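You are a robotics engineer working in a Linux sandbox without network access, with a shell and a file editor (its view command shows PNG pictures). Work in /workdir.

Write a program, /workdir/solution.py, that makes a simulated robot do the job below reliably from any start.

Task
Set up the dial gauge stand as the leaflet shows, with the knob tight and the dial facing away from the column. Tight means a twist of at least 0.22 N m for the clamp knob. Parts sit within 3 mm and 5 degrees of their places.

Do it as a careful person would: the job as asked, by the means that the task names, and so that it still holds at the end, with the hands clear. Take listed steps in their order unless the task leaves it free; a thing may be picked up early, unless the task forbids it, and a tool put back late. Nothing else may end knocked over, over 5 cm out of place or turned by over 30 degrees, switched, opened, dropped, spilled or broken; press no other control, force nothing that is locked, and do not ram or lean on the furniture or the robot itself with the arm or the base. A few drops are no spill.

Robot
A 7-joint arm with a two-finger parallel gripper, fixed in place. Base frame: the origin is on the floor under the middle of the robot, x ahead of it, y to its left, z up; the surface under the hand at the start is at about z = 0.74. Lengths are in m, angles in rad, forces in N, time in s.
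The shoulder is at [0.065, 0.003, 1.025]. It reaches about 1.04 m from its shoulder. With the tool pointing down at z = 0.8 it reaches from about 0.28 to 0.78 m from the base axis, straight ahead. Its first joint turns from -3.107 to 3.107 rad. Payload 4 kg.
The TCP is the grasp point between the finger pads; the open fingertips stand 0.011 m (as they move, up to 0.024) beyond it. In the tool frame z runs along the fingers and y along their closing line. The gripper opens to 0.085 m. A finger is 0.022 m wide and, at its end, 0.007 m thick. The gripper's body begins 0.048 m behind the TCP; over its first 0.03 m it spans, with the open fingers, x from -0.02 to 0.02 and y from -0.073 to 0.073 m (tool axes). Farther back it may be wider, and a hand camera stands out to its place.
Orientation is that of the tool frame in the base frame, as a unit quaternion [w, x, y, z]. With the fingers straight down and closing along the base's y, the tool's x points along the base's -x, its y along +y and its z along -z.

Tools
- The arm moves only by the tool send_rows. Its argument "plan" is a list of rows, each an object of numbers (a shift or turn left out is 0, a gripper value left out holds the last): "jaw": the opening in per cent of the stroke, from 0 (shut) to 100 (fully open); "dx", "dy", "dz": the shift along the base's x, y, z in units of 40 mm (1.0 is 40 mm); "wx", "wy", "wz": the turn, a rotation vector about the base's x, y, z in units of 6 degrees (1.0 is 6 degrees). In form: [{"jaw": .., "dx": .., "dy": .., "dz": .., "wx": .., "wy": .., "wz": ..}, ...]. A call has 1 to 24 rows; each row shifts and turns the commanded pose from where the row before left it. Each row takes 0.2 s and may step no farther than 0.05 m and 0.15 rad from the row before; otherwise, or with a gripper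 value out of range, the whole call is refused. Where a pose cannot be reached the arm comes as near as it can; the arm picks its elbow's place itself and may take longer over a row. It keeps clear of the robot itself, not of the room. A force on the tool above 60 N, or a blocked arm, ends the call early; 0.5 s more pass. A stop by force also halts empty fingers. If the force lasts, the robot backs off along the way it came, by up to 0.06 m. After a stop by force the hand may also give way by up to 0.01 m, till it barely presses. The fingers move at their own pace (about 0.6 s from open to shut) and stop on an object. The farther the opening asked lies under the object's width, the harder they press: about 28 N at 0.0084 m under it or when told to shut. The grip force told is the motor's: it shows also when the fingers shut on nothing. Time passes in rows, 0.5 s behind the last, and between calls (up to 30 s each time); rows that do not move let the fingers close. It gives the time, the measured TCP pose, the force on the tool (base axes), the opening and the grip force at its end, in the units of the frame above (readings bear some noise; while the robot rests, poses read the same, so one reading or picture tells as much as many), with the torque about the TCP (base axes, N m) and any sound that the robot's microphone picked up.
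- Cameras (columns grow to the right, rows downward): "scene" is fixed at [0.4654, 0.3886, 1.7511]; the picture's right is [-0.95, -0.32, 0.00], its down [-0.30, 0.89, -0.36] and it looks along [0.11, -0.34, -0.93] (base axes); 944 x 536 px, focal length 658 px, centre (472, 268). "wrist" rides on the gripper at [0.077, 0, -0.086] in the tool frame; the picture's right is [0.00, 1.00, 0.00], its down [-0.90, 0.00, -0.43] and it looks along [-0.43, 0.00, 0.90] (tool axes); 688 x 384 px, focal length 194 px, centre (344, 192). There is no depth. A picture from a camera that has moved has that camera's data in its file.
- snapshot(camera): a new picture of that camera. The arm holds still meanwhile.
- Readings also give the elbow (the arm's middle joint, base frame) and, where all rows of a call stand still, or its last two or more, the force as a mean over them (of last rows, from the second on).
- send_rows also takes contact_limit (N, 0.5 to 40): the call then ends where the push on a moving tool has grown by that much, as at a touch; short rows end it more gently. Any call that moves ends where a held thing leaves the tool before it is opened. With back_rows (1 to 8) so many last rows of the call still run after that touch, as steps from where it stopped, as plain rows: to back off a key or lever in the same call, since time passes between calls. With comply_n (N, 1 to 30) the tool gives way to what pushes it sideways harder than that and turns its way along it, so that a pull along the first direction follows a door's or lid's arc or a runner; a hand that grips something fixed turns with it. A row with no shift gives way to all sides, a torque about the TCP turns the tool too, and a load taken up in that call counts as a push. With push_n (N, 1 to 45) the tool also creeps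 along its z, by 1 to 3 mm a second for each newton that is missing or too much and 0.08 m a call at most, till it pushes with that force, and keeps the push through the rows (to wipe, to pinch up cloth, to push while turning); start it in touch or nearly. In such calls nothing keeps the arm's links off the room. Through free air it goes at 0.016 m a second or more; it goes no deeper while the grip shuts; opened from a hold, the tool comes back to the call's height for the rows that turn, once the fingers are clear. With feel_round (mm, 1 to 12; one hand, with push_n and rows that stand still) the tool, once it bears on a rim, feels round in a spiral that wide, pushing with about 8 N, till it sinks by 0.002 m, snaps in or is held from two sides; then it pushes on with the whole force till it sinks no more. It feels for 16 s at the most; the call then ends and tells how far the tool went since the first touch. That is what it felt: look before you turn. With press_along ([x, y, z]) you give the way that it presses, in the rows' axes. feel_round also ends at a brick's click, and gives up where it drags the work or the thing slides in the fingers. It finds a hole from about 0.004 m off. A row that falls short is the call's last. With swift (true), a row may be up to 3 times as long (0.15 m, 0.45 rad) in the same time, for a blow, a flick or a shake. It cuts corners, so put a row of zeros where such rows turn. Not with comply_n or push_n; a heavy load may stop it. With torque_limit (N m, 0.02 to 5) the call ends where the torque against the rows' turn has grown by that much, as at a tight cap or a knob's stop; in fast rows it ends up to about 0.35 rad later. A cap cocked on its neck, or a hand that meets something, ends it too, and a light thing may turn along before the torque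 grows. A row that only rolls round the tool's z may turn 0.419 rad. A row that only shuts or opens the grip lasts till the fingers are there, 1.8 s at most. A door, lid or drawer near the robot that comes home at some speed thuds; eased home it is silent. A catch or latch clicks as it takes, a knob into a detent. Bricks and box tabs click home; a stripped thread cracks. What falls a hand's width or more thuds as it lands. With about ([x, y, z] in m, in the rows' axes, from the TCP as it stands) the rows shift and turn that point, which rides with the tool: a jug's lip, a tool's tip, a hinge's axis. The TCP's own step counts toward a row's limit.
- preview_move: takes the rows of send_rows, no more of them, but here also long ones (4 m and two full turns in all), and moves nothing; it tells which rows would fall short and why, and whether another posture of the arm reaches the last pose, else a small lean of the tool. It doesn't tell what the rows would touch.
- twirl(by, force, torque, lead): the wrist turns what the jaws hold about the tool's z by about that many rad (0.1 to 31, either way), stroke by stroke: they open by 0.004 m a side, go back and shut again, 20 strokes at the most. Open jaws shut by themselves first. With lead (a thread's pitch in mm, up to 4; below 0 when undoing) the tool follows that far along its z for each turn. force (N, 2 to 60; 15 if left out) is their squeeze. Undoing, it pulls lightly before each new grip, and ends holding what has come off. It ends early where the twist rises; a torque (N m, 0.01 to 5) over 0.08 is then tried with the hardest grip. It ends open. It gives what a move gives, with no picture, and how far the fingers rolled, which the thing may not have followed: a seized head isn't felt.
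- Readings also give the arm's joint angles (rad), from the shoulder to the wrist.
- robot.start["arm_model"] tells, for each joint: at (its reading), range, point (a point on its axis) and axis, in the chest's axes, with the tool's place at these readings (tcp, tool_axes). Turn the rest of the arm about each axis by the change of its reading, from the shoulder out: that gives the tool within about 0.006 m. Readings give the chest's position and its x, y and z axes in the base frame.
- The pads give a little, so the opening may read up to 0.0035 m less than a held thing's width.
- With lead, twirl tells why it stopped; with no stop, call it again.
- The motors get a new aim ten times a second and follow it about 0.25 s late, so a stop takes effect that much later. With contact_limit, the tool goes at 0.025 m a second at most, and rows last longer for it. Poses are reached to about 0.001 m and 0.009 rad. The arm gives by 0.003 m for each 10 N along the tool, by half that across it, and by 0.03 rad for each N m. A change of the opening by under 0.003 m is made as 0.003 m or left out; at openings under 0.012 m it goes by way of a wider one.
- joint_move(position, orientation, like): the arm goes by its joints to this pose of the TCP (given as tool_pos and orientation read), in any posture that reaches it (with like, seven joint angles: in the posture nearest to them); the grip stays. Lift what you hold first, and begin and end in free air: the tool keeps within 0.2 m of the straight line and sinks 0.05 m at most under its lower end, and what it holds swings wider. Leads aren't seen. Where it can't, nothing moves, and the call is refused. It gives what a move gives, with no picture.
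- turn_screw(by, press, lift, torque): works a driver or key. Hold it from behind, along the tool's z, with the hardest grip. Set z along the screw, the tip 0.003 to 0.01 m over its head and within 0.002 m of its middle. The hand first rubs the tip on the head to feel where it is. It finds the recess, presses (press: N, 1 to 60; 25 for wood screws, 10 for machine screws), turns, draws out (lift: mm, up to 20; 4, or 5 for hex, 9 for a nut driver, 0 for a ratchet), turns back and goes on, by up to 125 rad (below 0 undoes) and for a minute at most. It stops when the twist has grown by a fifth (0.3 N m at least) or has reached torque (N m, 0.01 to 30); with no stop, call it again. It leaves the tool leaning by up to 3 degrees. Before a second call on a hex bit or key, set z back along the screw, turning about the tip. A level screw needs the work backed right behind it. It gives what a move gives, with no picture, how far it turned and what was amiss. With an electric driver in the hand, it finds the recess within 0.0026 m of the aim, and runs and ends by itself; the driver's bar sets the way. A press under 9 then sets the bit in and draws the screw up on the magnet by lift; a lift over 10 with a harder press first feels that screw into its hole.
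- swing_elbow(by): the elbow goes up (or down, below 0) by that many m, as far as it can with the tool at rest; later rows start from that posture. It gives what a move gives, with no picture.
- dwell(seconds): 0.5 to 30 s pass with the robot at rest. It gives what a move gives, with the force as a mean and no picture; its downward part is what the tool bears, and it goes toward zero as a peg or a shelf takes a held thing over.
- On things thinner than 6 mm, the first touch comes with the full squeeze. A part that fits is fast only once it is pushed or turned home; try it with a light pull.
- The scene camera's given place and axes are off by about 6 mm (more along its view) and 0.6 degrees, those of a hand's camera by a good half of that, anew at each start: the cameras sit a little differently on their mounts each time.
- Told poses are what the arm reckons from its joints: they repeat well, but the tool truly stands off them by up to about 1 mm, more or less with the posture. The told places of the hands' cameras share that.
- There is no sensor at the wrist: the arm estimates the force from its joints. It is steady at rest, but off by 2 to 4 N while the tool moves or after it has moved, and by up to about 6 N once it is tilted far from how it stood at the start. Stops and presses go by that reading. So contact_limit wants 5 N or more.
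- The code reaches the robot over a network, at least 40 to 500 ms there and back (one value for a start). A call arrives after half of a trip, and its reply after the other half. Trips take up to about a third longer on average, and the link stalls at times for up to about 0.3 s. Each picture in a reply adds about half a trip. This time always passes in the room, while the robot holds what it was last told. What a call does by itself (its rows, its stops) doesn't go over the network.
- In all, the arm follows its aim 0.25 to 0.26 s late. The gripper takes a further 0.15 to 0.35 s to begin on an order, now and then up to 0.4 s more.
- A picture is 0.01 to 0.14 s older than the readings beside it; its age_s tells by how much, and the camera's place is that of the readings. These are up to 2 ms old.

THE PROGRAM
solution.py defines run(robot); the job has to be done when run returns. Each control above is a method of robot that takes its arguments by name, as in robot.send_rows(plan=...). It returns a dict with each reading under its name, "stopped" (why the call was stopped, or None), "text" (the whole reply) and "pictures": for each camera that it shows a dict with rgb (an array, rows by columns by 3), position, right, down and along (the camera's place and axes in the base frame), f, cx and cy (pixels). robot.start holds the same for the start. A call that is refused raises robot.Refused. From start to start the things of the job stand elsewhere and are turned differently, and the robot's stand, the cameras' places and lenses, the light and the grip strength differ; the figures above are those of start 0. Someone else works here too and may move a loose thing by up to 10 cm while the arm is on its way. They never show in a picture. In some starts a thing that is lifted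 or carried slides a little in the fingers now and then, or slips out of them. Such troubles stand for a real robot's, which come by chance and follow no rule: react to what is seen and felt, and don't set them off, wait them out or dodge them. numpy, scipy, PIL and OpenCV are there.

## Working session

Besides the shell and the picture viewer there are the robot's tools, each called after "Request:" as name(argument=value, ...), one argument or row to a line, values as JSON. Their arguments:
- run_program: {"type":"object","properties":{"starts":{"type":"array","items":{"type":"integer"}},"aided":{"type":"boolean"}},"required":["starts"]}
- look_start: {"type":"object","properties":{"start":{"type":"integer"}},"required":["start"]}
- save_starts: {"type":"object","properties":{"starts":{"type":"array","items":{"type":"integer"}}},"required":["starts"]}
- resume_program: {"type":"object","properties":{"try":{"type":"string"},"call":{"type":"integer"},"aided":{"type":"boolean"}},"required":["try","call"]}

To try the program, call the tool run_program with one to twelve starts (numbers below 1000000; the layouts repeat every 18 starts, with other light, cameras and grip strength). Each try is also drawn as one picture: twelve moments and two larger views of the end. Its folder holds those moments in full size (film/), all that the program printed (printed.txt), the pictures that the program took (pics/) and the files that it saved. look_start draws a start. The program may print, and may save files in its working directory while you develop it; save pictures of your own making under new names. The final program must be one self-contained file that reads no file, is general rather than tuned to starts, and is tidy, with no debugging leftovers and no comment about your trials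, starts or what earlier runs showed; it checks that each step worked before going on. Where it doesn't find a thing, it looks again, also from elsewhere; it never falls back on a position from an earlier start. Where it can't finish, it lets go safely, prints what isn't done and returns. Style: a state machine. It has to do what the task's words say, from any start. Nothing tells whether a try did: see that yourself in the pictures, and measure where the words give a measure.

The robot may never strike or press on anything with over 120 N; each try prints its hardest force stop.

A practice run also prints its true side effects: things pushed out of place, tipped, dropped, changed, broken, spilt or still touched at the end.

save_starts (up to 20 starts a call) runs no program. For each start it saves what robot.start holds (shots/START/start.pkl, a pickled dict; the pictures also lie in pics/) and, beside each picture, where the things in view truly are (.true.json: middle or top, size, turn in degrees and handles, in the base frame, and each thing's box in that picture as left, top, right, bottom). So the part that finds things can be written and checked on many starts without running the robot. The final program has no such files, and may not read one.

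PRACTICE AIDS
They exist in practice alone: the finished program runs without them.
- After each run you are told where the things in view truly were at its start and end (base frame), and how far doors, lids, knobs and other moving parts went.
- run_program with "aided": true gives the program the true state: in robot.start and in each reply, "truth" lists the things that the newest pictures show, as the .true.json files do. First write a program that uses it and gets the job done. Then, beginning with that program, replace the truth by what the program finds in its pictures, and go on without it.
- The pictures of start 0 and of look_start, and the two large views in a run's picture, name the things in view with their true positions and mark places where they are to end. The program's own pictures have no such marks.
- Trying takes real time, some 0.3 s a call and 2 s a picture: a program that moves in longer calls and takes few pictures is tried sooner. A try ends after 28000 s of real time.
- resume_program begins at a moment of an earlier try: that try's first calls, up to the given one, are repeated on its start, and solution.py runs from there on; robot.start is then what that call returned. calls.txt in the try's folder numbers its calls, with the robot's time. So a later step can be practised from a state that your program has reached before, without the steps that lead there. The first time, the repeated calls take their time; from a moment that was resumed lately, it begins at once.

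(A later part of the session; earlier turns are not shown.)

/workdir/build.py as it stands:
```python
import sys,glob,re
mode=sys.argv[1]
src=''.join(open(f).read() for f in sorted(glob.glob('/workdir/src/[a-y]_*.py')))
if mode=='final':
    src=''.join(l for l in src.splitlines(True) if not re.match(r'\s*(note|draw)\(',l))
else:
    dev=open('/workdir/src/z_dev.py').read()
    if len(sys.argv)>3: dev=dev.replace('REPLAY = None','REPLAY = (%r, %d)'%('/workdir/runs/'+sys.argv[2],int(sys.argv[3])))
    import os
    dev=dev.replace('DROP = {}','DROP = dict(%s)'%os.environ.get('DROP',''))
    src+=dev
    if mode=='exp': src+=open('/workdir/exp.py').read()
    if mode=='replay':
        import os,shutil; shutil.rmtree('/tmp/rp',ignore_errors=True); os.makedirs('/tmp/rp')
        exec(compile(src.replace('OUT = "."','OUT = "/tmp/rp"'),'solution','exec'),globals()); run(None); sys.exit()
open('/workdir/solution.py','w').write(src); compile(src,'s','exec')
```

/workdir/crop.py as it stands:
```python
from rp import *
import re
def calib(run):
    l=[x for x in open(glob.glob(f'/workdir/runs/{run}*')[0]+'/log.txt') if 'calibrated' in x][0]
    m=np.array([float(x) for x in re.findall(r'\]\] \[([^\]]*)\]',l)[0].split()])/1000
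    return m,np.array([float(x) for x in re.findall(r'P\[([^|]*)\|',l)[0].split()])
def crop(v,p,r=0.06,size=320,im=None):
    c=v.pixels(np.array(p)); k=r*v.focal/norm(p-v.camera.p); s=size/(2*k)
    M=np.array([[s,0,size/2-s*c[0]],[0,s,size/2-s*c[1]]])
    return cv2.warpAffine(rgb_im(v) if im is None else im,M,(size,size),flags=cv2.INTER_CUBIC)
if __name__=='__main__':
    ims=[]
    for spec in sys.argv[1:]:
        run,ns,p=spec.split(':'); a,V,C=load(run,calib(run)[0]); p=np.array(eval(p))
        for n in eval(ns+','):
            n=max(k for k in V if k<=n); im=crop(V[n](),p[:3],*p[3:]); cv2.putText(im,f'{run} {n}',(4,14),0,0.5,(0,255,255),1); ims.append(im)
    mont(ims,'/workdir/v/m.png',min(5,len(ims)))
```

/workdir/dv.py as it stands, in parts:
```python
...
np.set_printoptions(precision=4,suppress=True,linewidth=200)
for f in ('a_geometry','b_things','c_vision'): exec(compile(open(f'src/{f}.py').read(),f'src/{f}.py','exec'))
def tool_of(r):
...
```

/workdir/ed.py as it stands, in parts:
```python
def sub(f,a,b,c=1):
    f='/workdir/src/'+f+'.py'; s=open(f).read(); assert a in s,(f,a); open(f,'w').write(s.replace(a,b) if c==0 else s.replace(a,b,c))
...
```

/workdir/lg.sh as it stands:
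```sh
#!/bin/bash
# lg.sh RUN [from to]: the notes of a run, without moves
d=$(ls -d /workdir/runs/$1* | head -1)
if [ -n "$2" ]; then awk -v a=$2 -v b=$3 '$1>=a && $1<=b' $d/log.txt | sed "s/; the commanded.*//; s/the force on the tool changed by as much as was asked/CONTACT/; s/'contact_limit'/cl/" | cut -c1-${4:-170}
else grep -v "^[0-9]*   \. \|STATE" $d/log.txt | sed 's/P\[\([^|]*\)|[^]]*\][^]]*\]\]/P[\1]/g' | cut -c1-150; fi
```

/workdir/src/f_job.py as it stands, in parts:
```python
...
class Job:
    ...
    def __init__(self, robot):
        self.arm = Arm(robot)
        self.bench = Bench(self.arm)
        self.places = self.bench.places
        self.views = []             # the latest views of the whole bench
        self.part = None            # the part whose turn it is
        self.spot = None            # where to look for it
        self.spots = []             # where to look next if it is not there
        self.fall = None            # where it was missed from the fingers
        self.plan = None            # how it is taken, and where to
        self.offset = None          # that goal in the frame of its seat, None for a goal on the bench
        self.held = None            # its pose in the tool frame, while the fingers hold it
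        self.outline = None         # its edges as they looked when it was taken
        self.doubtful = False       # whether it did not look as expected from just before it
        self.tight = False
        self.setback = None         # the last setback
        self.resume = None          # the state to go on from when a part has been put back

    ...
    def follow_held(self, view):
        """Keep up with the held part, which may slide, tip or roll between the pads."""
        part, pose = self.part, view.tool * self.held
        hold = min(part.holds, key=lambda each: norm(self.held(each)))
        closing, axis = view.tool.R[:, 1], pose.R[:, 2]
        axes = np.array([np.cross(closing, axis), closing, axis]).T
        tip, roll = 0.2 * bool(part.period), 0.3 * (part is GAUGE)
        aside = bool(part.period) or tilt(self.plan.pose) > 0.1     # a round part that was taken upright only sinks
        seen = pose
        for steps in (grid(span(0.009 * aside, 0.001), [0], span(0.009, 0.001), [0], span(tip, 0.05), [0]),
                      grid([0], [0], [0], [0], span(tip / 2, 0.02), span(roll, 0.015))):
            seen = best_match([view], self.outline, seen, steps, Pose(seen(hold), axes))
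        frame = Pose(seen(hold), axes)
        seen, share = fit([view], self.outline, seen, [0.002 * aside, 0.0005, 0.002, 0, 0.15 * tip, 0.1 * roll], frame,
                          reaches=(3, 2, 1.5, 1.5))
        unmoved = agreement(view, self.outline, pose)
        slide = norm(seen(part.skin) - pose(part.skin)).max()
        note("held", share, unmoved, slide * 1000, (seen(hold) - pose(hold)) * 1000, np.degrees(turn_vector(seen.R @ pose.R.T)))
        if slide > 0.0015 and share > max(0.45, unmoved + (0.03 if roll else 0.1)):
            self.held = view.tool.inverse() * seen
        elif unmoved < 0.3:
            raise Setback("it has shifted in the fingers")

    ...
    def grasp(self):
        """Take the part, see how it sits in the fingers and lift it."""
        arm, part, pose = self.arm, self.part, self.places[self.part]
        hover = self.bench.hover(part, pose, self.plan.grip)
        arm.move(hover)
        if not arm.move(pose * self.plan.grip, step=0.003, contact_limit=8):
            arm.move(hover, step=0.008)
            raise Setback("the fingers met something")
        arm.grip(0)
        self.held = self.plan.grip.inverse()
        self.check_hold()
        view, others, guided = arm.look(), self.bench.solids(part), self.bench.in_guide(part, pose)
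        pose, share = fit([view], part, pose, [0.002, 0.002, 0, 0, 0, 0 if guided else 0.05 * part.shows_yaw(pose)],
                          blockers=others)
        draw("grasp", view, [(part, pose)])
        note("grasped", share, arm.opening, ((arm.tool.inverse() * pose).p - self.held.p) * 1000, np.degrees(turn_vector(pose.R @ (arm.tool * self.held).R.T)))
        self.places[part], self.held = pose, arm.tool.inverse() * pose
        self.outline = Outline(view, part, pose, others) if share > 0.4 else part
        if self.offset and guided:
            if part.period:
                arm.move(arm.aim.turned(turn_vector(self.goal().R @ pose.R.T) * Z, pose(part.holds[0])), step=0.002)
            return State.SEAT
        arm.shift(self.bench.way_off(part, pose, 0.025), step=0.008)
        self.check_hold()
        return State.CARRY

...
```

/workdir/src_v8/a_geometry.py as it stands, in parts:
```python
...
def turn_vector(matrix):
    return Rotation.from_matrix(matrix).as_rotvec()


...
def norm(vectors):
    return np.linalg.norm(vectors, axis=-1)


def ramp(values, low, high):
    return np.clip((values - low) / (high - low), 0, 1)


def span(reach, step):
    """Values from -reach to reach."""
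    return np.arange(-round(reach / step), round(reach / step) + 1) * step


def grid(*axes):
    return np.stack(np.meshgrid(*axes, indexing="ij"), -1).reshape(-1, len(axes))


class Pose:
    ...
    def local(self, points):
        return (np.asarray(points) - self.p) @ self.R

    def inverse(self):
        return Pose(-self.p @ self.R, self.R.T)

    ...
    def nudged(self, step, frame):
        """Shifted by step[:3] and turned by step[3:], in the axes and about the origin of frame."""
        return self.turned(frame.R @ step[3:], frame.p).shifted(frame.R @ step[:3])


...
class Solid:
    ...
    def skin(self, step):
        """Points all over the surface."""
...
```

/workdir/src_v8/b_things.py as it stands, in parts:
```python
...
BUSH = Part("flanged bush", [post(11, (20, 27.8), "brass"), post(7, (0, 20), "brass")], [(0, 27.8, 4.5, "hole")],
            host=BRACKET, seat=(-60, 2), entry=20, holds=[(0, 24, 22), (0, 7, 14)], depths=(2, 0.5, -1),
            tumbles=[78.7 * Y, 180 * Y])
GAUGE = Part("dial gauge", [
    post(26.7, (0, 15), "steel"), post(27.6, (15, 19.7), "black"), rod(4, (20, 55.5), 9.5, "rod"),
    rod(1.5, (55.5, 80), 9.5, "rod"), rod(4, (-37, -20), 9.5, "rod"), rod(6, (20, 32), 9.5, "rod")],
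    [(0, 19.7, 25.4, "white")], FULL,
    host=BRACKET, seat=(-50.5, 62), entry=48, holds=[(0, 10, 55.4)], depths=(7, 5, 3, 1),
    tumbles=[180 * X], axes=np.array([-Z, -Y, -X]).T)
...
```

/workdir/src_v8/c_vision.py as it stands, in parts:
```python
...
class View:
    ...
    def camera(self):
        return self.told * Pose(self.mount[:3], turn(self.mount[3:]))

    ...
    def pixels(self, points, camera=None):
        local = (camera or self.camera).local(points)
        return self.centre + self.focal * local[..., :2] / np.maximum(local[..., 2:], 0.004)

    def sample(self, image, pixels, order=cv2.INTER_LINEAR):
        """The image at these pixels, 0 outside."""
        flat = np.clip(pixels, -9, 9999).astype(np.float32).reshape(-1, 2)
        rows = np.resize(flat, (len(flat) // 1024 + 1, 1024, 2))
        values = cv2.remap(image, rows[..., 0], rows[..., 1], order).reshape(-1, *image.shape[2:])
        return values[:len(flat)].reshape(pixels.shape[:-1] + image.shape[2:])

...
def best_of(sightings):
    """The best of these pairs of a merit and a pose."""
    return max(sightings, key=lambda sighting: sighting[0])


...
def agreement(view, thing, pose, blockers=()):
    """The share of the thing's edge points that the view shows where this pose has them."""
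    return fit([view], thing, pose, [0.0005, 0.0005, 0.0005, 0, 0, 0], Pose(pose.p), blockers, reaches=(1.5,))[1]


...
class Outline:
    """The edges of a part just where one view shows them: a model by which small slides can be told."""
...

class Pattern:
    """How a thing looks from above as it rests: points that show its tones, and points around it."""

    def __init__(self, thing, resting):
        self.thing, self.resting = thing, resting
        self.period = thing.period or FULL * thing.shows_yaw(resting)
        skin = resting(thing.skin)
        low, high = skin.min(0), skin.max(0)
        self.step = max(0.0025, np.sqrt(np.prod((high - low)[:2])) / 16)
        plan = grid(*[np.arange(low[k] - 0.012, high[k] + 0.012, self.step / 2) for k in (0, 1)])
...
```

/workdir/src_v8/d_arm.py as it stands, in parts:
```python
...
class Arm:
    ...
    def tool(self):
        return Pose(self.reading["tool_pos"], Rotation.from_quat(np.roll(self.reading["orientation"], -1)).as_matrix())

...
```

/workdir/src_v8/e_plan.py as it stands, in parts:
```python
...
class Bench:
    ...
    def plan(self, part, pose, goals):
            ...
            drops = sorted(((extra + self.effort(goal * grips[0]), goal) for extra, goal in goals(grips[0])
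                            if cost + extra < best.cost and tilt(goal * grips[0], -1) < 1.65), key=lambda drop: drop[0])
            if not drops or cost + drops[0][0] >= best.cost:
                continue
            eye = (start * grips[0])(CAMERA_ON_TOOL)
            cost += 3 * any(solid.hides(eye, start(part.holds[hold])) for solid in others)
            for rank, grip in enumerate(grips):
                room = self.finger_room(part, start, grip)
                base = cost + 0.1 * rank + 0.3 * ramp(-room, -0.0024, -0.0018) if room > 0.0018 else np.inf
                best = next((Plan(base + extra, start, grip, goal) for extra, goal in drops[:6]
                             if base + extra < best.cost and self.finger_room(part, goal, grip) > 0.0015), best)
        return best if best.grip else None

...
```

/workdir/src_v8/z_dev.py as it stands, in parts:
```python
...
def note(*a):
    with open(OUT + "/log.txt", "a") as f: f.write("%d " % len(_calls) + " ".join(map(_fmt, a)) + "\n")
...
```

```bash
cd /workdir && python - <<'E'
from ed import *
sub('c_vision','''class Pattern:
''','''def match_dial(first_view, first_pose, view, pose, frame):
    """How well, up to 1, the view shows the print of the dial as the first view did, and the gauge's pose then."""
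    points = grid(span(0.021, 0.0006), span(0.021, 0.0006), [GAUGE.skin[:, 2].max()])
    points = points[norm(points[:, :2]) < 0.021]
    steps = np.diag([0.0002, 0.0002, 0.0002, 0, 0.01, 0.005])

    def reader(view, blur):
        grey = np.log(view.image.mean(2) + 10)
        detail = cv2.GaussianBlur(grey, (0, 0), blur) - cv2.GaussianBlur(grey, (0, 0), 3)

        def read(pose):
            values = view.sample(detail, view.pixels(pose(points)), cv2.INTER_CUBIC)
            return (values - values.mean()) / (values.std() + 1e-9)
        return read

    for blur in (1.5, 0.7):
        wanted, read = reader(first_view, blur)(first_pose), reader(view, blur)
        for _ in range(10):
            slopes = np.array([read(pose.nudged(step, frame)) - read(pose.nudged(-step, frame)) for step in steps]) / 2
            pose = pose.nudged(np.linalg.lstsq(slopes.T, wanted - read(pose), rcond=1e-6)[0] @ steps, frame)
    return np.mean(wanted * read(pose)), pose


class Pattern:
''')
sub('f_job','''        self.outline = None         # its edges as they looked when it was taken
''','''        self.taken = None           # the view of it when it was taken, and its pose then
        self.outline = None         # its edges in that view
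''')
sub('f_job','''        self.outline = Outline(view, part, pose, others) if share > 0.4 else part
''','''        self.taken, self.outline = (view, pose), Outline(view, part, pose, others) if share > 0.4 else part
''')
sub('f_job','''        unmoved = agreement(view, self.outline, pose)
''','''        if part is GAUGE and pose.local(view.camera.p)[2] > 0:      # its print tells more than its outline
            match, read = best_of([match_dial(*self.taken, view, each, frame) for each in (pose, seen)])
            note("print", match, (read(hold) - pose(hold)) * 1000, np.degrees(turn_vector(read.R @ pose.R.T)))
            if match > 0.75:
                self.held = view.tool.inverse() * read
                return
        unmoved = agreement(view, self.outline, pose)
''')
sub('b_things','depths=(2, 0.5, -1),','depths=(6, 4, 2, 0.5, -1),')
sub('e_plan','''                base = cost + 0.1 * rank + 0.3 * ramp(-room, -0.0024, -0.0018) if room > 0.0018 else np.inf
''','''                shallow = 0.1 * rank + 0.6 * (part.depths[rank] < 0)
                base = cost + shallow + 0.3 * ramp(-room, -0.0024, -0.0018) if room > 0.0018 else np.inf
''')
E
sed -n '/def follow_held/,/def survey/p' src/f_job.py
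```

```text
    def follow_held(self, view):
        """Keep up with the held part, which may slide, tip or roll between the pads."""
        part, pose = self.part, view.tool * self.held
        hold = min(part.holds, key=lambda each: norm(self.held(each)))
        closing, axis = view.tool.R[:, 1], pose.R[:, 2]
        axes = np.array([np.cross(closing, axis), closing, axis]).T
        tip, roll = 0.2 * bool(part.period), 0.3 * (part is GAUGE)
        aside = bool(part.period) or tilt(self.plan.pose) > 0.1     # a round part that was taken upright only sinks
        seen = pose
        for steps in (grid(span(0.009 * aside, 0.001), [0], span(0.009, 0.001), [0], span(tip, 0.05), [0]),
                      grid([0], [0], [0], [0], span(tip / 2, 0.02), span(roll, 0.015))):
            seen = best_match([view], self.outline, seen, steps, Pose(seen(hold), axes))
        frame = Pose(seen(hold), axes)
        seen, share = fit([view], self.outline, seen, [0.002 * aside, 0.0005, 0.002, 0, 0.15 * tip, 0.1 * roll], frame,
                          reaches=(3, 2, 1.5, 1.5))
        if part is GAUGE and pose.local(view.camera.p)[2] > 0:      # its print tells more than its outline
            match, read = best_of([match_dial(*self.taken, view, each, frame) for each in (pose, seen)])
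            note("print", match, (read(hold) - pose(hold)) * 1000, np.degrees(turn_vector(read.R @ pose.R.T)))
            if match > 0.75:
                self.held = view.tool.inverse() * read
                return
        unmoved = agreement(view, self.outline, pose)
        slide = norm(seen(part.skin) - pose(part.skin)).max()
        note("held", share, unmoved, slide * 1000, (seen(hold) - pose(hold)) * 1000, np.degrees(turn_vector(seen.R @ pose.R.T)))
        if slide > 0.0015 and share > max(0.45, unmoved + (0.03 if roll else 0.1)):
            self.held = view.tool.inverse() * seen
        elif unmoved < 0.3:
            raise Setback("it has shifted in the fingers")

    # -- the states

    def survey(self):
```

```bash
cd /workdir && ls gd | wc -l; tail -3 dump.log; python t_print.py | tail -n +18
```

```text
49
Setback with the clamp knob: the fingers met something.
The stand is set up.
038_start237 1 219
031209 233 ncc 0.94 0.94 print [-1.5  1.2 -0.5] [-0.7  0.2] | edge [-0.8  1.1 -1.1] [0.3 0.5] | tipdiff 2.1 tipmove 1.1
032200 281 ncc 0.95 0.95 print [ 0.3  0.3 -0.8] [-0.9  0.2] | edge [ 0.   0.2 -1. ] [ 1. -0.] | tipdiff 1.6 tipmove 1.7
033202 267 ncc 0.95 0.95 print [ 1.5 -0.5 -0.5] [-0.3  0. ] | edge [0. 0. 0.] [0. 0.] | tipdiff 0.5 tipmove 0.5
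033210 234 ncc 0.95 0.95 print [-0.1 -0.1  0.5] [-0.5  0.1] | edge [0. 0. 0.] [0. 0.] | tipdiff 1.2 tipmove 1.2
033211 180 ncc 0.84 0.84 print [-1.  -0.2 -0.2] [-1.3 -0.2] | edge [-0.9 -0.  -0.5] [0.5 0.2] | tipdiff 2.8 tipmove 1.6
033212 238 ncc 0.97 0.97 print [-0.6 -0.6 -0.2] [-0.1  0.1] | edge [-0.9 -0.6  0.1] [-0.  -1.2] | tipdiff 1.8 tipmove 0.6
033213 212 ncc 0.89 0.89 print [ 0.1 -0.6 -1.6] [0.7 3.1] | edge [-0.  -0.5 -1.4] [1.  3.5] | tipdiff 0.6 tipmove 4.5
033215 183 ncc 0.97 0.97 print [0.1 0.  0.5] [-0. -0.] | edge [0. 0. 0.] [0. 0.] | tipdiff 0.5 tipmove 0.5
033216 225 ncc 0.96 0.96 print [-1.7  0.1 -2.2] [1.4 0.4] | edge [-1.7  0.1 -2.5] [1.9 1.1] | tipdiff 1.0 tipmove 1.1
033216 227 ncc 0.96 0.96 print [-1.9  0.3 -2.5] [1.4 0.5] | edge [-1.7  0.1 -2.5] [1.9 1.1] | tipdiff 1.2 tipmove 1.4
033217 178 ncc 0.95 0.95 print [-0.2  0.4 -0.2] [ 0.1 -0.1] | edge [0. 0. 0.] [0. 0.] | tipdiff 0.4 tipmove 0.4
033218 208 ncc 0.99 0.99 print [ 0.1  0.2 -0.1] [-0.1  0.1] | edge [0. 0. 0.] [0. 0.] | tipdiff 0.2 tipmove 0.2
033219 202 ncc 0.97 0.97 print [ 0.2  0.3 -1.2] [-0.  -0.1] | edge [0. 0. 0.] [0. 0.] | tipdiff 1.2 tipmove 1.2
033220 230 ncc 0.91 0.91 print [ 0.9 -0.6 -0.8] [-0.  -0.1] | edge [0. 0. 0.] [0. 0.] | tipdiff 1.1 tipmove 1.1
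037202 246 ncc 0.95 0.95 print [ 4.2 -0.4 -0.6] [-2.3 -4.3] | edge [ 3.2 -0.4 -0.1] [-1.6 -4.9] | tipdiff 0.9 tipmove 7.0
037214 209 ncc 0.90 0.90 print [-1.1  0.5 -0.1] [ 0.1 -0.2] | edge [0. 0. 0.] [0. 0.] | tipdiff 0.3 tipmove 0.3
037221 219 ncc 0.94 0.94 print [-1.1  0.2  0.4] [ 0.1 -0. ] | edge [-1.3  0.2  0.5] [0.2 0.8] | tipdiff 1.2 tipmove 0.4
037222 244 ncc 0.82 0.82 print [ 0.2  0.  -0.1] [-0.2  0.2] | edge [0. 0. 0.] [0. 0.] | tipdiff 0.4 tipmove 0.4
037223 245 ncc 0.77 0.77 print [-0.  -0.8 -0.2] [ 0. -0.] | edge [0. 0. 0.] [0. 0.] | tipdiff 0.9 tipmove 0.9
037224 214 ncc 0.98 0.98 print [-0.2  0.3  0. ] [-0. -0.] | edge [0. 0. 0.] [0. 0.] | tipdiff 0.1 tipmove 0.1
037225 193 ncc 0.96 0.96 print [ 0.7 -0.   0.1] [-0.5 -0. ] | edge [0. 0. 0.] [0. 0.] | tipdiff 0.8 tipmove 0.8
037226 193 ncc 0.92 0.92 print [ 0.4  0.1 -0.7] [-0.3 -0. ] | edge [0. 0. 0.] [0. 0.] | tipdiff 0.4 tipmove 0.4
037227 272 ncc 0.92 0.92 print [-1.3 -0.4 -0.5] [-0.1 -0.1] | edge [-1.1 -0.4 -0.6] [ 0.2 -0.3] | tipdiff 0.7 tipmove 0.8
037228 211 ncc 0.94 0.94 print [-0.6 -0.1  0.4] [-0.4  0.4] | edge [0. 0. 0.] [0. 0.] | tipdiff 1.1 tipmove 1.1
037232 188 ncc 0.87 0.87 print [ 0.3 -0.4 -0.9] [-0.  0.] | edge [0. 0. 0.] [0. 0.] | tipdiff 0.9 tipmove 0.9
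037250 208 ncc 0.87 0.87 print [ 3.9  0.1 -0.5] [0.6 6.8] | edge [ 3.7  0.1 -0.5] [0.7 5.4] | tipdiff 2.0 tipmove 9.7
038229 342 ncc 0.93 0.93 print [ 1.1 -0.6 -1.2] [-0.5 -2.9] | edge [ 0.8 -0.5 -0.9] [-0.6 -2.4] | tipdiff 0.9 tipmove 4.7
038230 219 ncc 0.96 0.96 print [-0.8 -1.  -0.2] [0.  0.1] | edge [-0.9 -1.  -0.1] [ 0.1 -0.8] | tipdiff 1.3 tipmove 1.0
038231 225 ncc 0.93 0.93 print [-0.2  0.1  0.3] [-0.1  0.1] | edge [0. 0. 0.] [0. 0.] | tipdiff 0.4 tipmove 0.4
038233 265 ncc 0.94 0.94 print [-0.   0.6 -2.8] [ 1.6 -7.6] | edge [-0.2  0.6 -2.6] [ 1.7 -6.7] | tipdiff 1.2 tipmove 11.2
038233 267 ncc 0.94 0.95 print [ 0.1  0.4 -3. ] [ 1.7 -7.7] | edge [-0.2  0.6 -2.6] [ 1.7 -6.7] | tipdiff 1.6 tipmove 11.6
038234 190 ncc 0.99 0.99 print [ 0.1 -0.2 -0.4] [0.1 0.1] | edge [0. 0. 0.] [0. 0.] | tipdiff 0.4 tipmove 0.4
038235 187 ncc 0.94 0.94 print [ 0.4 -0.4 -1. ] [-0.1  0.2] | edge [ 0.2 -0.5 -1.1] [ 0.3 -0.1] | tipdiff 0.9 tipmove 0.9
038237 207 ncc 0.94 0.94 print [ 0.7 -0.3 -0.7] [-0.1  0.3] | edge [0. 0. 0.] [0. 0.] | tipdiff 0.5 tipmove 0.5
```

```bash
cd /workdir && kill -- -$(cat /tmp/bash_jobs.1000/08f5a44f47a5/pid); sed -i 's/if match > 0.75:/if match > 0.6:/' src/f_job.py && python build.py final && python lint.py; awk 'length>120' solution.py; cp src/b_things.py /tmp/b.py; cp src/e_plan.py /tmp/e.py; cp src_v8/b_things.py src_v8/e_plan.py src/; python build.py dev 038_start236 330; cp /tmp/b.py src/b_things.py; cp /tmp/e.py src/e_plan.py; grep -n "depths=(6, 4" src/b_things.py; grep -n shallow src/e_plan.py
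```

```text
edges 534 {'eye', 'step'}
attrs set()
96:            host=BRACKET, seat=(-60, 2), entry=20, holds=[(0, 24, 22), (0, 7, 14)], depths=(6, 4, 2, 0.5, -1),
160:                shallow = 0.1 * rank + 0.6 * (part.depths[rank] < 0)
161:                base = cost + shallow + 0.3 * ramp(-room, -0.0024, -0.0018) if room > 0.0018 else np.inf
```

Request:
resume_program(
  try="038_start236",
  call=330,
)

```text
start 236: the program ran to its end; ended at 1137 s after 15 calls; force stops 0; side effects: none; picture: runs/039_start236/film.png
truly, at the start (base frame, m): grooved anvil middle [0.678, 0.183, 0.747], turned -27.0 degrees; setting cylinder middle [0.79, 0.156, 0.75], turned 85.0 degrees; height sleeve middle [0.55, -0.008, 0.766], turned -138.0 degrees; gauge bracket middle [0.532, 0.168, 0.751], turned -125.0 degrees; flanged bush middle [0.708, -0.13, 0.796], turned -89.0 degrees; dial gauge middle [0.772, -0.295, 0.75], turned 35.0 degrees; clamp knob middle [0.523, -0.161, 0.751], turned 146.0 degrees; gauge rest middle [0.708, -0.16, 0.767], turned -89.0 degrees
truly, at the end (base frame, m): grooved anvil middle [0.654, -0.011, 0.787], turned -42.0 degrees; setting cylinder middle [0.654, -0.009, 0.804], turned 70.0 degrees; height sleeve middle [0.714, -0.012, 0.806], turned -138.0 degrees; gauge bracket middle [0.695, -0.011, 0.843], turned -91.0 degrees; flanged bush middle [0.654, -0.011, 0.848], turned -136.0 degrees; dial gauge middle [0.654, -0.011, 0.873], turned -91.0 degrees; clamp knob middle [0.714, -0.012, 0.865], turned -50.0 degrees; granite stand base middle [0.686, -0.012, 0.8], turned -91.0 degrees; gauge rest middle [0.708, -0.16, 0.767], turned -89.0 degrees; gauge stand leaflet middle [0.968, 0.019, 0.873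], turned -91.0 degrees
Setback with the flanged bush: it is not in the fingers.
The stand is set up.
```

```bash
cd /workdir && ./lg.sh 039_start236 330 346 170; ./lg.sh 038_start236 172 186 190; grep -E " stand |SETBACK|STATE (PUSH|PARK)|plan |push" runs/038_start236/log.txt | awk '$1<313' | cut -c1-170
```

```text
330   . send_rows 3x[  0.   0. -70.] {cl: 10} [0.637 -0.0066 0.9623] F [1.1 -0.6 -1.5] w 0.0552 19.8 t 1066 
330 STATE ALIGN dial gauge
331 print 0.9836 [ 0.7  -0.88  1.06] [ 0.13 -0.08 -0.01]
331 stand 0.5883 [3.27 0.9  0.  ] -0.8804
331 align [-0.62 -1.38 65.07] [ 0.12 -0.08  0.34]
332   . send_rows 4x[  0.7   1.5 -10. ] {cl: 8} [0.6382 -0.0048 0.9528] F [0.8 -1.5 -1] w 0.0552 19.6 t 1100 
332 STATE SEAT dial gauge
333   . send_rows 24x[  0.    0.  -28.4] {cl: 7} [0.6382 -0.0053 0.9235] F [1.6 -2.8 -0.3] w 0.0552 20.1 t 1106 
334   . send_rows 24x[  0.    0.  -28.4] {cl: 7} [0.6387 -0.0051 0.8991] F [1.7 -2.3 1.3] w 0.0552 19.7 t 1112 stopped in row 24: CONTACT
334 seating 1.428 [ 1.7 -2.3  1.3] [0.39 0.01 0.32]
334 seated 1.428 [ 1.7 -2.3  1.3]
334 STATE RELEASE dial gauge
335   . send_rows 1x[0 0 0]  [0.6378 -0.0045 0.8989] F [0.7 -3.2 0.1] w 0.068 0.2 t 1113 
336   . send_rows 4x[-28.3   9.5   8.1]  [0.6091 0.0048 0.9074] F [2.4 -1.6 -1.6] w 0.068 0.1 t 1114 
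336 STATE FINISH dial gauge
337   . send_rows 2x[ 0.  0. 35.]  [0.6095 0.005 0.9421] F [0.9 -1.4 -0.4] w 0.068 0 t 1117 
338   . joint_move   [0.6397 0.0662 0.9149] F [-0.7 -3.4 0.1] w 0.068 0 t 1120 
339   . joint_move   [0.6536 0.1211 0.903] F [0.3 -2 1.2] w 0.068 0 t 1122 
340   . joint_move   [0.6542 0.1565 0.9011] F [0.4 -2.5 0.9] w 0.068 0 t 1125 
341   . joint_move   [0.6469 0.1635 0.9056] F [0.3 -0.8 -0.3] w 0.068 0 t 1128 
342   . joint_move   [0.6381 0.1387 0.9208] F [0.8 -0.5 -1.5] w 0.068 0.2 t 1130 
343   . joint_move   [0.6287 0.0861 0.951] F [-0.9 -1.5 -0.8] w 0.068 0.2 t 1133 
344   . joint_move   [0.6147 0.0145 1] F [-0.6 -1.4 0.8] w 0.068 0 t 1136 
345 on seat dial gauge 0.8316 [ 0.    0.1  -0.03] [0.   0.   0.55]
345 dial 0.6523 25.82 8.295
345 cpu 261.9
172 on seat clamp knob 0.4584 [ 0.    0.   -0.62] [0. 0. 0.]
172 sight clamp knob 0.4584 P[0.7119 -0.0110 0.8525|x [ 1. -0.  0.] z [0. 0. 1.]] [0 0 0 0 0 0 0 0.1069 0 0 0 0 0.4584]
172   askew 0.7998 0.7214 -1.496 P[0.7137 -0.0128 0.8534|x [ 1.   -0.01  0.04] z [-0.04  0.03  1.  ]]
172   askew 0.7378 0.7235 -2.017 P[0.7138 -0.0116 0.8534|x [-0.95 -0.31 -0.05] z [-0.04 -0.04  1.  ]]
172   askew 0.8012 0.715 -1.374 P[0.7142 -0.0123 0.8533|x [0.99 0.1  0.07] z [-0.07  0.    1.  ]]
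172   askew 0.5771 0.698 -1.008 P[0.7136 -0.0135 0.8532|x [-0.45  0.89 -0.08] z [-0.04  0.07  1.  ]]
172   askew 0.6533 0.6908 -0.9576 P[0.7141 -0.0132 0.8533|x [0.99 0.14 0.05] z [-0.06  0.05  1.  ]]
172   askew 0.6057 0.7032 -0.7113 P[0.7138 -0.0137 0.8531|x [0.99 0.11 0.04] z [-0.05  0.09  1.  ]]
172   askew 0.6283 0.7059 -1.14 P[0.7138 -0.0132 0.8533|x [0.99 0.15 0.04] z [-0.05  0.05  1.  ]]
172   askew 0.4114 0.6005 -1.126 P[0.7158 -0.0099 0.8539|x [ 0.28 -0.95 -0.09] z [-0.16 -0.14  0.98]]
172 STATE CHOOSE clamp knob
172 STATE APPROACH flanged bush
172 plan fit 0.007553 P[0.7065 -0.1307 0.8278|x [ 0.97 -0.26  0.  ] z [ 0.  0. -1.]] P[0.6519 -0.0107 0.8798|x [ 1. -0.  0.] z [ 0.  0. -1.]]
173   . send_rows 1x[0 0 0]  [0.7121 -0.01 0.9683] F [-1.4 1.7 0.1] w 0.0336 0.1 t 613 
174   . joint_move   [0.7066 -0.1307 0.865] F [-0.1 0.8 -0.1] w 0.0336 0.1 t 622 
175   . send_rows 1x[  0.   0. -20.] {cl: 10} [0.7062 -0.1309 0.8442] F [0.6 1.4 2.2] w 0.0336 0.1 t 623.5 
176 hover 0.8143 0.3665 [-0.36  0.05  0.  ] 0
176 STATE GRASP flanged bush
177   . send_rows 1x[-0.4  0.   0. ]  [0.7063 -0.1309 0.8446] F [0.5 1.4 2] w 0.0336 0.1 t 625 
178   . send_rows 6x[  0.    0.  -16.8] {cl: 8} [0.7059 -0.1306 0.8276] F [0.7 0.4 0.5] w 0.0336 0.1 t 627 
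179   . send_rows 1x[0 0 0]  [0.706 -0.1309 0.8282] F [0.7 0.2 1.3] w 0.0213 19.7 t 628.3 
180 grasped 0.6604 0.0213 [-0.3   0.33  0.39] [-0.08  0.24  0.06]
181   . send_rows 4x[ 0.  0. 25.]  [0.7061 -0.131 0.8526] F [0.4 0.5 -0.8] w 0.0213 20 t 630.4 
181 STATE CARRY flanged bush
182   . send_rows 1x[ 0.  0. 20.]  [0.7059 -0.1307 0.8728] F [-0.2 -0.5 0.8] w 0.0188 2.7 t 632.3 
183   . joint_move   [0.7061 -0.1308 0.8732] F [-0.1 -0.2 1.8] w 0 15.8 t 633.1 the held thing left the tool
183 SETBACK it is not in the fingers
183 STATE RECOVER flanged bush
184   . send_rows 1x[0 0 0]  [0.7061 -0.1307 0.8731] F [0.1 -0.3 1.7] w 0.0339 0 t 634.5 
185   . send_rows 3x[-0. -0. 20.]  [0.7057 -0.1307 0.8934] F [-0.4 0.4 -1.6] w 0.0339 0.1 t 635.8 
185 STATE INSPECT flanged bush
186   . send_rows 1x[0 0 0]  [0.7058 -0.1308 0.8933] F [-0.4 0.3 -1.6] w 0.0851 0 t 637.5 
37 plan fit 0.004453 P[0.6776 0.1835 0.7640|x [0.97 0.26 0.  ] z [ 0.  0. -1.]] P[0.6522 -0.0101 0.8040|x [1. 0. 0.] z [ 0.  0. -1.]]
51 stand 0.7221 [ 0.05 -0.18  0.  ] 0.01991
56 stand 0.7097 [-0.34 -0.14  0.  ] 0.06755
56 plan fit 0.7847 P[0.7866 0.1554 0.7695|x [0.96 0.26 0.13] z [ 0.13  0.03 -0.99]] P[0.6494 -0.0103 0.8235|x [0.99 0.   0.13] z [ 0.13  0.   -0.99]]
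71 stand 0.7723 [-0.29  0.31  0.  ] -0.002622
76 stand 0.7546 [ 0.27 -0.21  0.  ] 0.02061
76 plan fit 0.003364 P[0.5486 -0.0083 0.7871|x [1. 0. 0.] z [ 0.  0. -1.]] P[0.7120 -0.0102 0.8271|x [1. 0. 0.] z [ 0.  0. -1.]]
90 stand 0.7401 [ 0.35 -0.29  0.  ] 0.1601
97 stand 0.7536 [-0.43  0.21  0.  ] -0.1696
97 plan fit 0.09546 P[0.5398 0.1618 0.7661|x [ 0.82 -0.57  0.  ] z [ 0.  0. -1.]] P[0.7040 -0.0102 0.8581|x [1. 0. 0.] z [ 0.  0. -1.]]
113 stand 0.6903 [-0.76  0.12  0.  ] -0.01644
119 stand 0.7321 [-0.16 -0.01  0.  ] 0.2219
119 plan fit 0.009313 P[0.5214 -0.1615 0.7691|x [ 0.97 -0.26  0.  ] z [ 0.  0. -1.]] P[0.7116 -0.0101 0.8831|x [1. 0. 0.] z [ 0.  0. -1.]]
135 stand 0.6441 [ 0.17 -0.18  0.  ] 0.06457
153 stand 0.6638 [ 0.55 -1.57  0.  ] -1.115
172 plan fit 0.007553 P[0.7065 -0.1307 0.8278|x [ 0.97 -0.26  0.  ] z [ 0.  0. -1.]] P[0.6519 -0.0107 0.8798|x [ 1. -0.  0.] z [ 0.  0. -1.]]
183 SETBACK it is not in the fingers
190 plan park 24.95 P[0.6633 -0.1554 0.7827|x [ 0.96 -0.26  0.13] z [ 0.13 -0.03 -0.99]] P[0.5392 -0.1771 0.7827|x [ 0.26 -0.96  0.13] z [ 0.03 -0.13 -0.99]]
219 plan park 24.54 P[0.6185 -0.1244 0.7671|x [ 0.97 -0.26  0.  ] z [ 0. -0. -1.]] P[0.5400 -0.1800 0.7671|x [ 0.97 -0.26  0.  ] z [ 0. -0. -1.]]
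231 STATE PARK flanged bush
240 STATE PUSH flanged bush
240 push P[0.5538 -0.1564 0.7679|x [ 0.87 -0.5   0.  ] z [ 0.  0. -1.]] [-44.   -76.21   0.  ]
256 plan park 5.748 P[0.5155 -0.2495 0.7781|x [ 0.79  0.   -0.61] z [-0.61  0.   -0.79]] P[0.4628 -0.2600 0.7625|x [0.44 0.   0.9 ] z [ 0.9   0.   -0.44]]
275 STATE PARK flanged bush
289 plan fit 3.112 P[0.5132 -0.2596 0.7700|x [ 0.75  0.01 -0.66] z [-0.66 -0.   -0.75]] P[0.6435 0.0025 0.8815|x [ 0.43 -0.67  0.61] z [ 0.33 -0.51 -0.79]]
307 stand 0.8012 [ 1.3  -1.37  0.  ] -0.3589
312 stand 0.8039 [ 0.81 -0.44  0.  ] -0.0357
312 plan fit 2.867 P[0.7523 -0.2779 0.7651|x [ 0.91 -0.16  0.38] z [ 0.38 -0.07 -0.92]] P[0.6363 -0.0065 0.8978|x [-0.39 -0.65 -0.65] z [ 0.92 -0.29 -0.27]]
```

```bash
cd /workdir && ./lg.sh 038_start236 135 153 210 | cut -c1-230; for f in runs/03[378]_*/log.txt; do awk '/STATE ALIGN dial/{f=1} f&&/ stand /{print $3,$4,$5,$6,$7,$8; exit}' $f; done | tr '\n' ';'
```

```text
135 held 0.9215 0.8629 0.5473 [ 0.   -0.47  0.29] [0. 0. 0.]
135 stand 0.6441 [ 0.17 -0.18  0.  ] 0.06457
135 align [-0.07  0.06 23.  ] [ 0.   -0.   -0.03]
136   . send_rows 4x[ 0.1 -0.1 -9. ] {cl: 8} [0.7122 -0.0103 0.8966] F [1.5 -0.7 1] w 0.0361 19.7 t 283.8 
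136 STATE SEAT clamp knob
137   . send_rows 10x[  0.    0.  -10.8] {cl: 7} [0.7127 -0.0115 0.8888] F [1.9 -0.6 -4.8] w 0.0356 20.4 t 286.1 stopped in row 8: CONTACT
137 seating -0.9983 [ 1.9 -0.6 -4.8] [-0.18 -0.1 -0.04]
137 seated -0.9983 [ 1.9 -0.6 -4.8]
137 STATE TIGHTEN clamp knob
138   . twirl  {'by': 9, 'force': 20, 'torque': 0.35, 'lead': 1.25} [0.7135 -0.0117 0.8875] F [-0.5 1.1 1.4] w 0.0532 0 t 322.3 
138 twirl 9.006 None 0.848 [ 1.8  -1.53  2.43]
139   . send_rows 1x[0 0 0]  [0.7135 -0.0117 0.8875] F [-0.4 0.9 1.1] w 0.0479 0.1 t 323.7 
140   . send_rows 2x[-1.8  1.5 -2.4] {cl: 8} [0.7116 -0.0105 0.885] F [-1.1 0 1.2] w 0.0479 0.1 t 324.8 
141   . twirl  {'by': 9, 'force': 20, 'torque': 0.35, 'lead': 1.25} [0.7138 -0.0116 0.8833] F [-0.3 1.2 0.5] w 0.0521 0 t 371 
141 twirl 9.006 None 0.862 [ 2.1  -1.43 -1.77]
142   . send_rows 1x[0 0 0]  [0.7137 -0.0116 0.8832] F [-0.2 1.2 0.5] w 0.0479 0 t 372.5 
143   . send_rows 2x[-2.1  1.4  1.8] {cl: 8} [0.7116 -0.0101 0.8848] F [-0.4 0.2 -0.3] w 0.0479 0 t 373.7 
144   . twirl  {'by': 9, 'force': 20, 'torque': 0.35, 'lead': 1.25} [0.7135 -0.0119 0.8844] F [0.1 -0.1 0.8] w 0.0521 0 t 420.1 
144 twirl 9.006 None 0.853 [ 1.8  -1.73 -0.67]
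145   . send_rows 1x[0 0 0]  [0.7135 -0.0119 0.8843] F [0.3 0.3 0.7] w 0.0479 0.1 t 421.6 
146   . send_rows 1x[-1.8  1.7  0.7] {cl: 8} [0.7117 -0.0104 0.8851] F [-0.7 0.5 1.1] w 0.0479 0 t 422.5 
147   . twirl  {'by': 9, 'force': 20, 'torque': 0.35, 'lead': 1.25} [0.7134 -0.012 0.8851] F [-1.2 0.8 0] w 0.0529 0 t 475.9 the twist at the wrist rose to the torque asked for
147 twirl 8.029 the twist at the wrist rose to the torque asked for 0.84 [ 1.7  -1.83  0.03]
148   . send_rows 1x[0 0 0]  [0.7134 -0.012 0.8852] F [-0.9 0.7 0.1] w 0.0476 0 t 477 
149   . send_rows 1x[-1.7  1.8 -0. ] {cl: 8} [0.712 -0.01 0.8848] F [-0.5 0.4 0.5] w 0.0476 0.1 t 478 
150   . twirl  {'by': 9, 'force': 20, 'torque': 0.35, 'lead': 1.25} [0.7126 -0.0124 0.8855] F [-1.5 1.2 0.3] w 0.0535 0 t 491.1 the twist at the wrist rose to the torque asked for
150 twirl 0.297 the twist at the wrist rose to the torque asked for 0.829 [ 0.9  -2.23  0.43]
150 STATE RELEASE clamp knob
151   . send_rows 1x[0 0 0]  [0.7126 -0.0124 0.8855] F [-1.4 1.5 0.3] w 0.0484 0.1 t 492.5 
152   . send_rows 3x[-0.  -0.  23.2]  [0.7127 -0.0118 0.909] F [0.2 -0.5 0.2] w 0.0484 0 t 493.9 
152 STATE CHECK clamp knob
153 stand 0.6638 [ 0.55 -1.57  0.  ] -1.115
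153 on seat clamp knob 0.3716 [ 0.    0.   -0.13] [0. 0. 0.]
153 STATE INSPECT clamp knob
0.6868 [0.32 1.11 0. ] 0.04257;0.7789 [ 1.03 -0.32 0. ];0.6916 [1.22 0.14 0. ] 1.135;0.8135 [0.88 0.02 0. ] -0.4607;0.8843 [ 0.12 -0.42 0. ];0.9795 [-0.7 -0.42 0. ] 0.007123;0.6696 [ 1.17 -0.95 0. ];0.7509 [ 0.89 -0.24 0. ];0.7584 [ 1.13 -0.19 0. ];0.8345 [-0.1 -1.56 0. ] -0.3885;0.6604 [0.54 1. 0. ] 0.7101;0.6105 [-0.16 0.87 0. ] -0.242;0.9434 [-0.16 -0.59 0. ] 0.03092;0.9057 [ 0.46 -0.44 0. ];0.717 [-0.6 -0.53 0. ] 0.3285;0.9206 [-0.31 0.62 0. ] -0.1829;0.8182 [ 0.48 -0.62 0. ];0.619 [0.2 0.28 0. ] 0.3106;0.6563 [ 0.22 -0.43 0. ];0.796 [ 1.2 -0.11 0. ];0.7353 [ 0.61 -0.68 0. ];0.7957 [-0.47 0.3 0. ] -0.03063;0.7517 [ 0. -0.15 0. ];0.6575 [0.69 0.57 0. ] 0.8632;0.7065 [-0.49 0.53 0. ] -0.1509;0.9238 [ 0.5 -0.06 0. ];0.9333 [-1. 0.26 0. ] 0.04465;0.7783 [2.32 0.21 0. ] 0.06972;0.6704 [ 0.69 -0.65 0. ];0.5938 [3.27 0.79 0. ] -0.8821;0.9193 [0.21 0.47 0. ] -0.07859;0.5939 [ 0.82 -0.71 0. ];0.887 [0.49 0.53 0. ] -0.1222;0.7083 [-2.09 1.59 0. ] 0.1746;0.8226 [-0.66 0.01 0. ] 0.1258;
```

```bash
cd /workdir && python build.py dev
```

```text
(no output)
```

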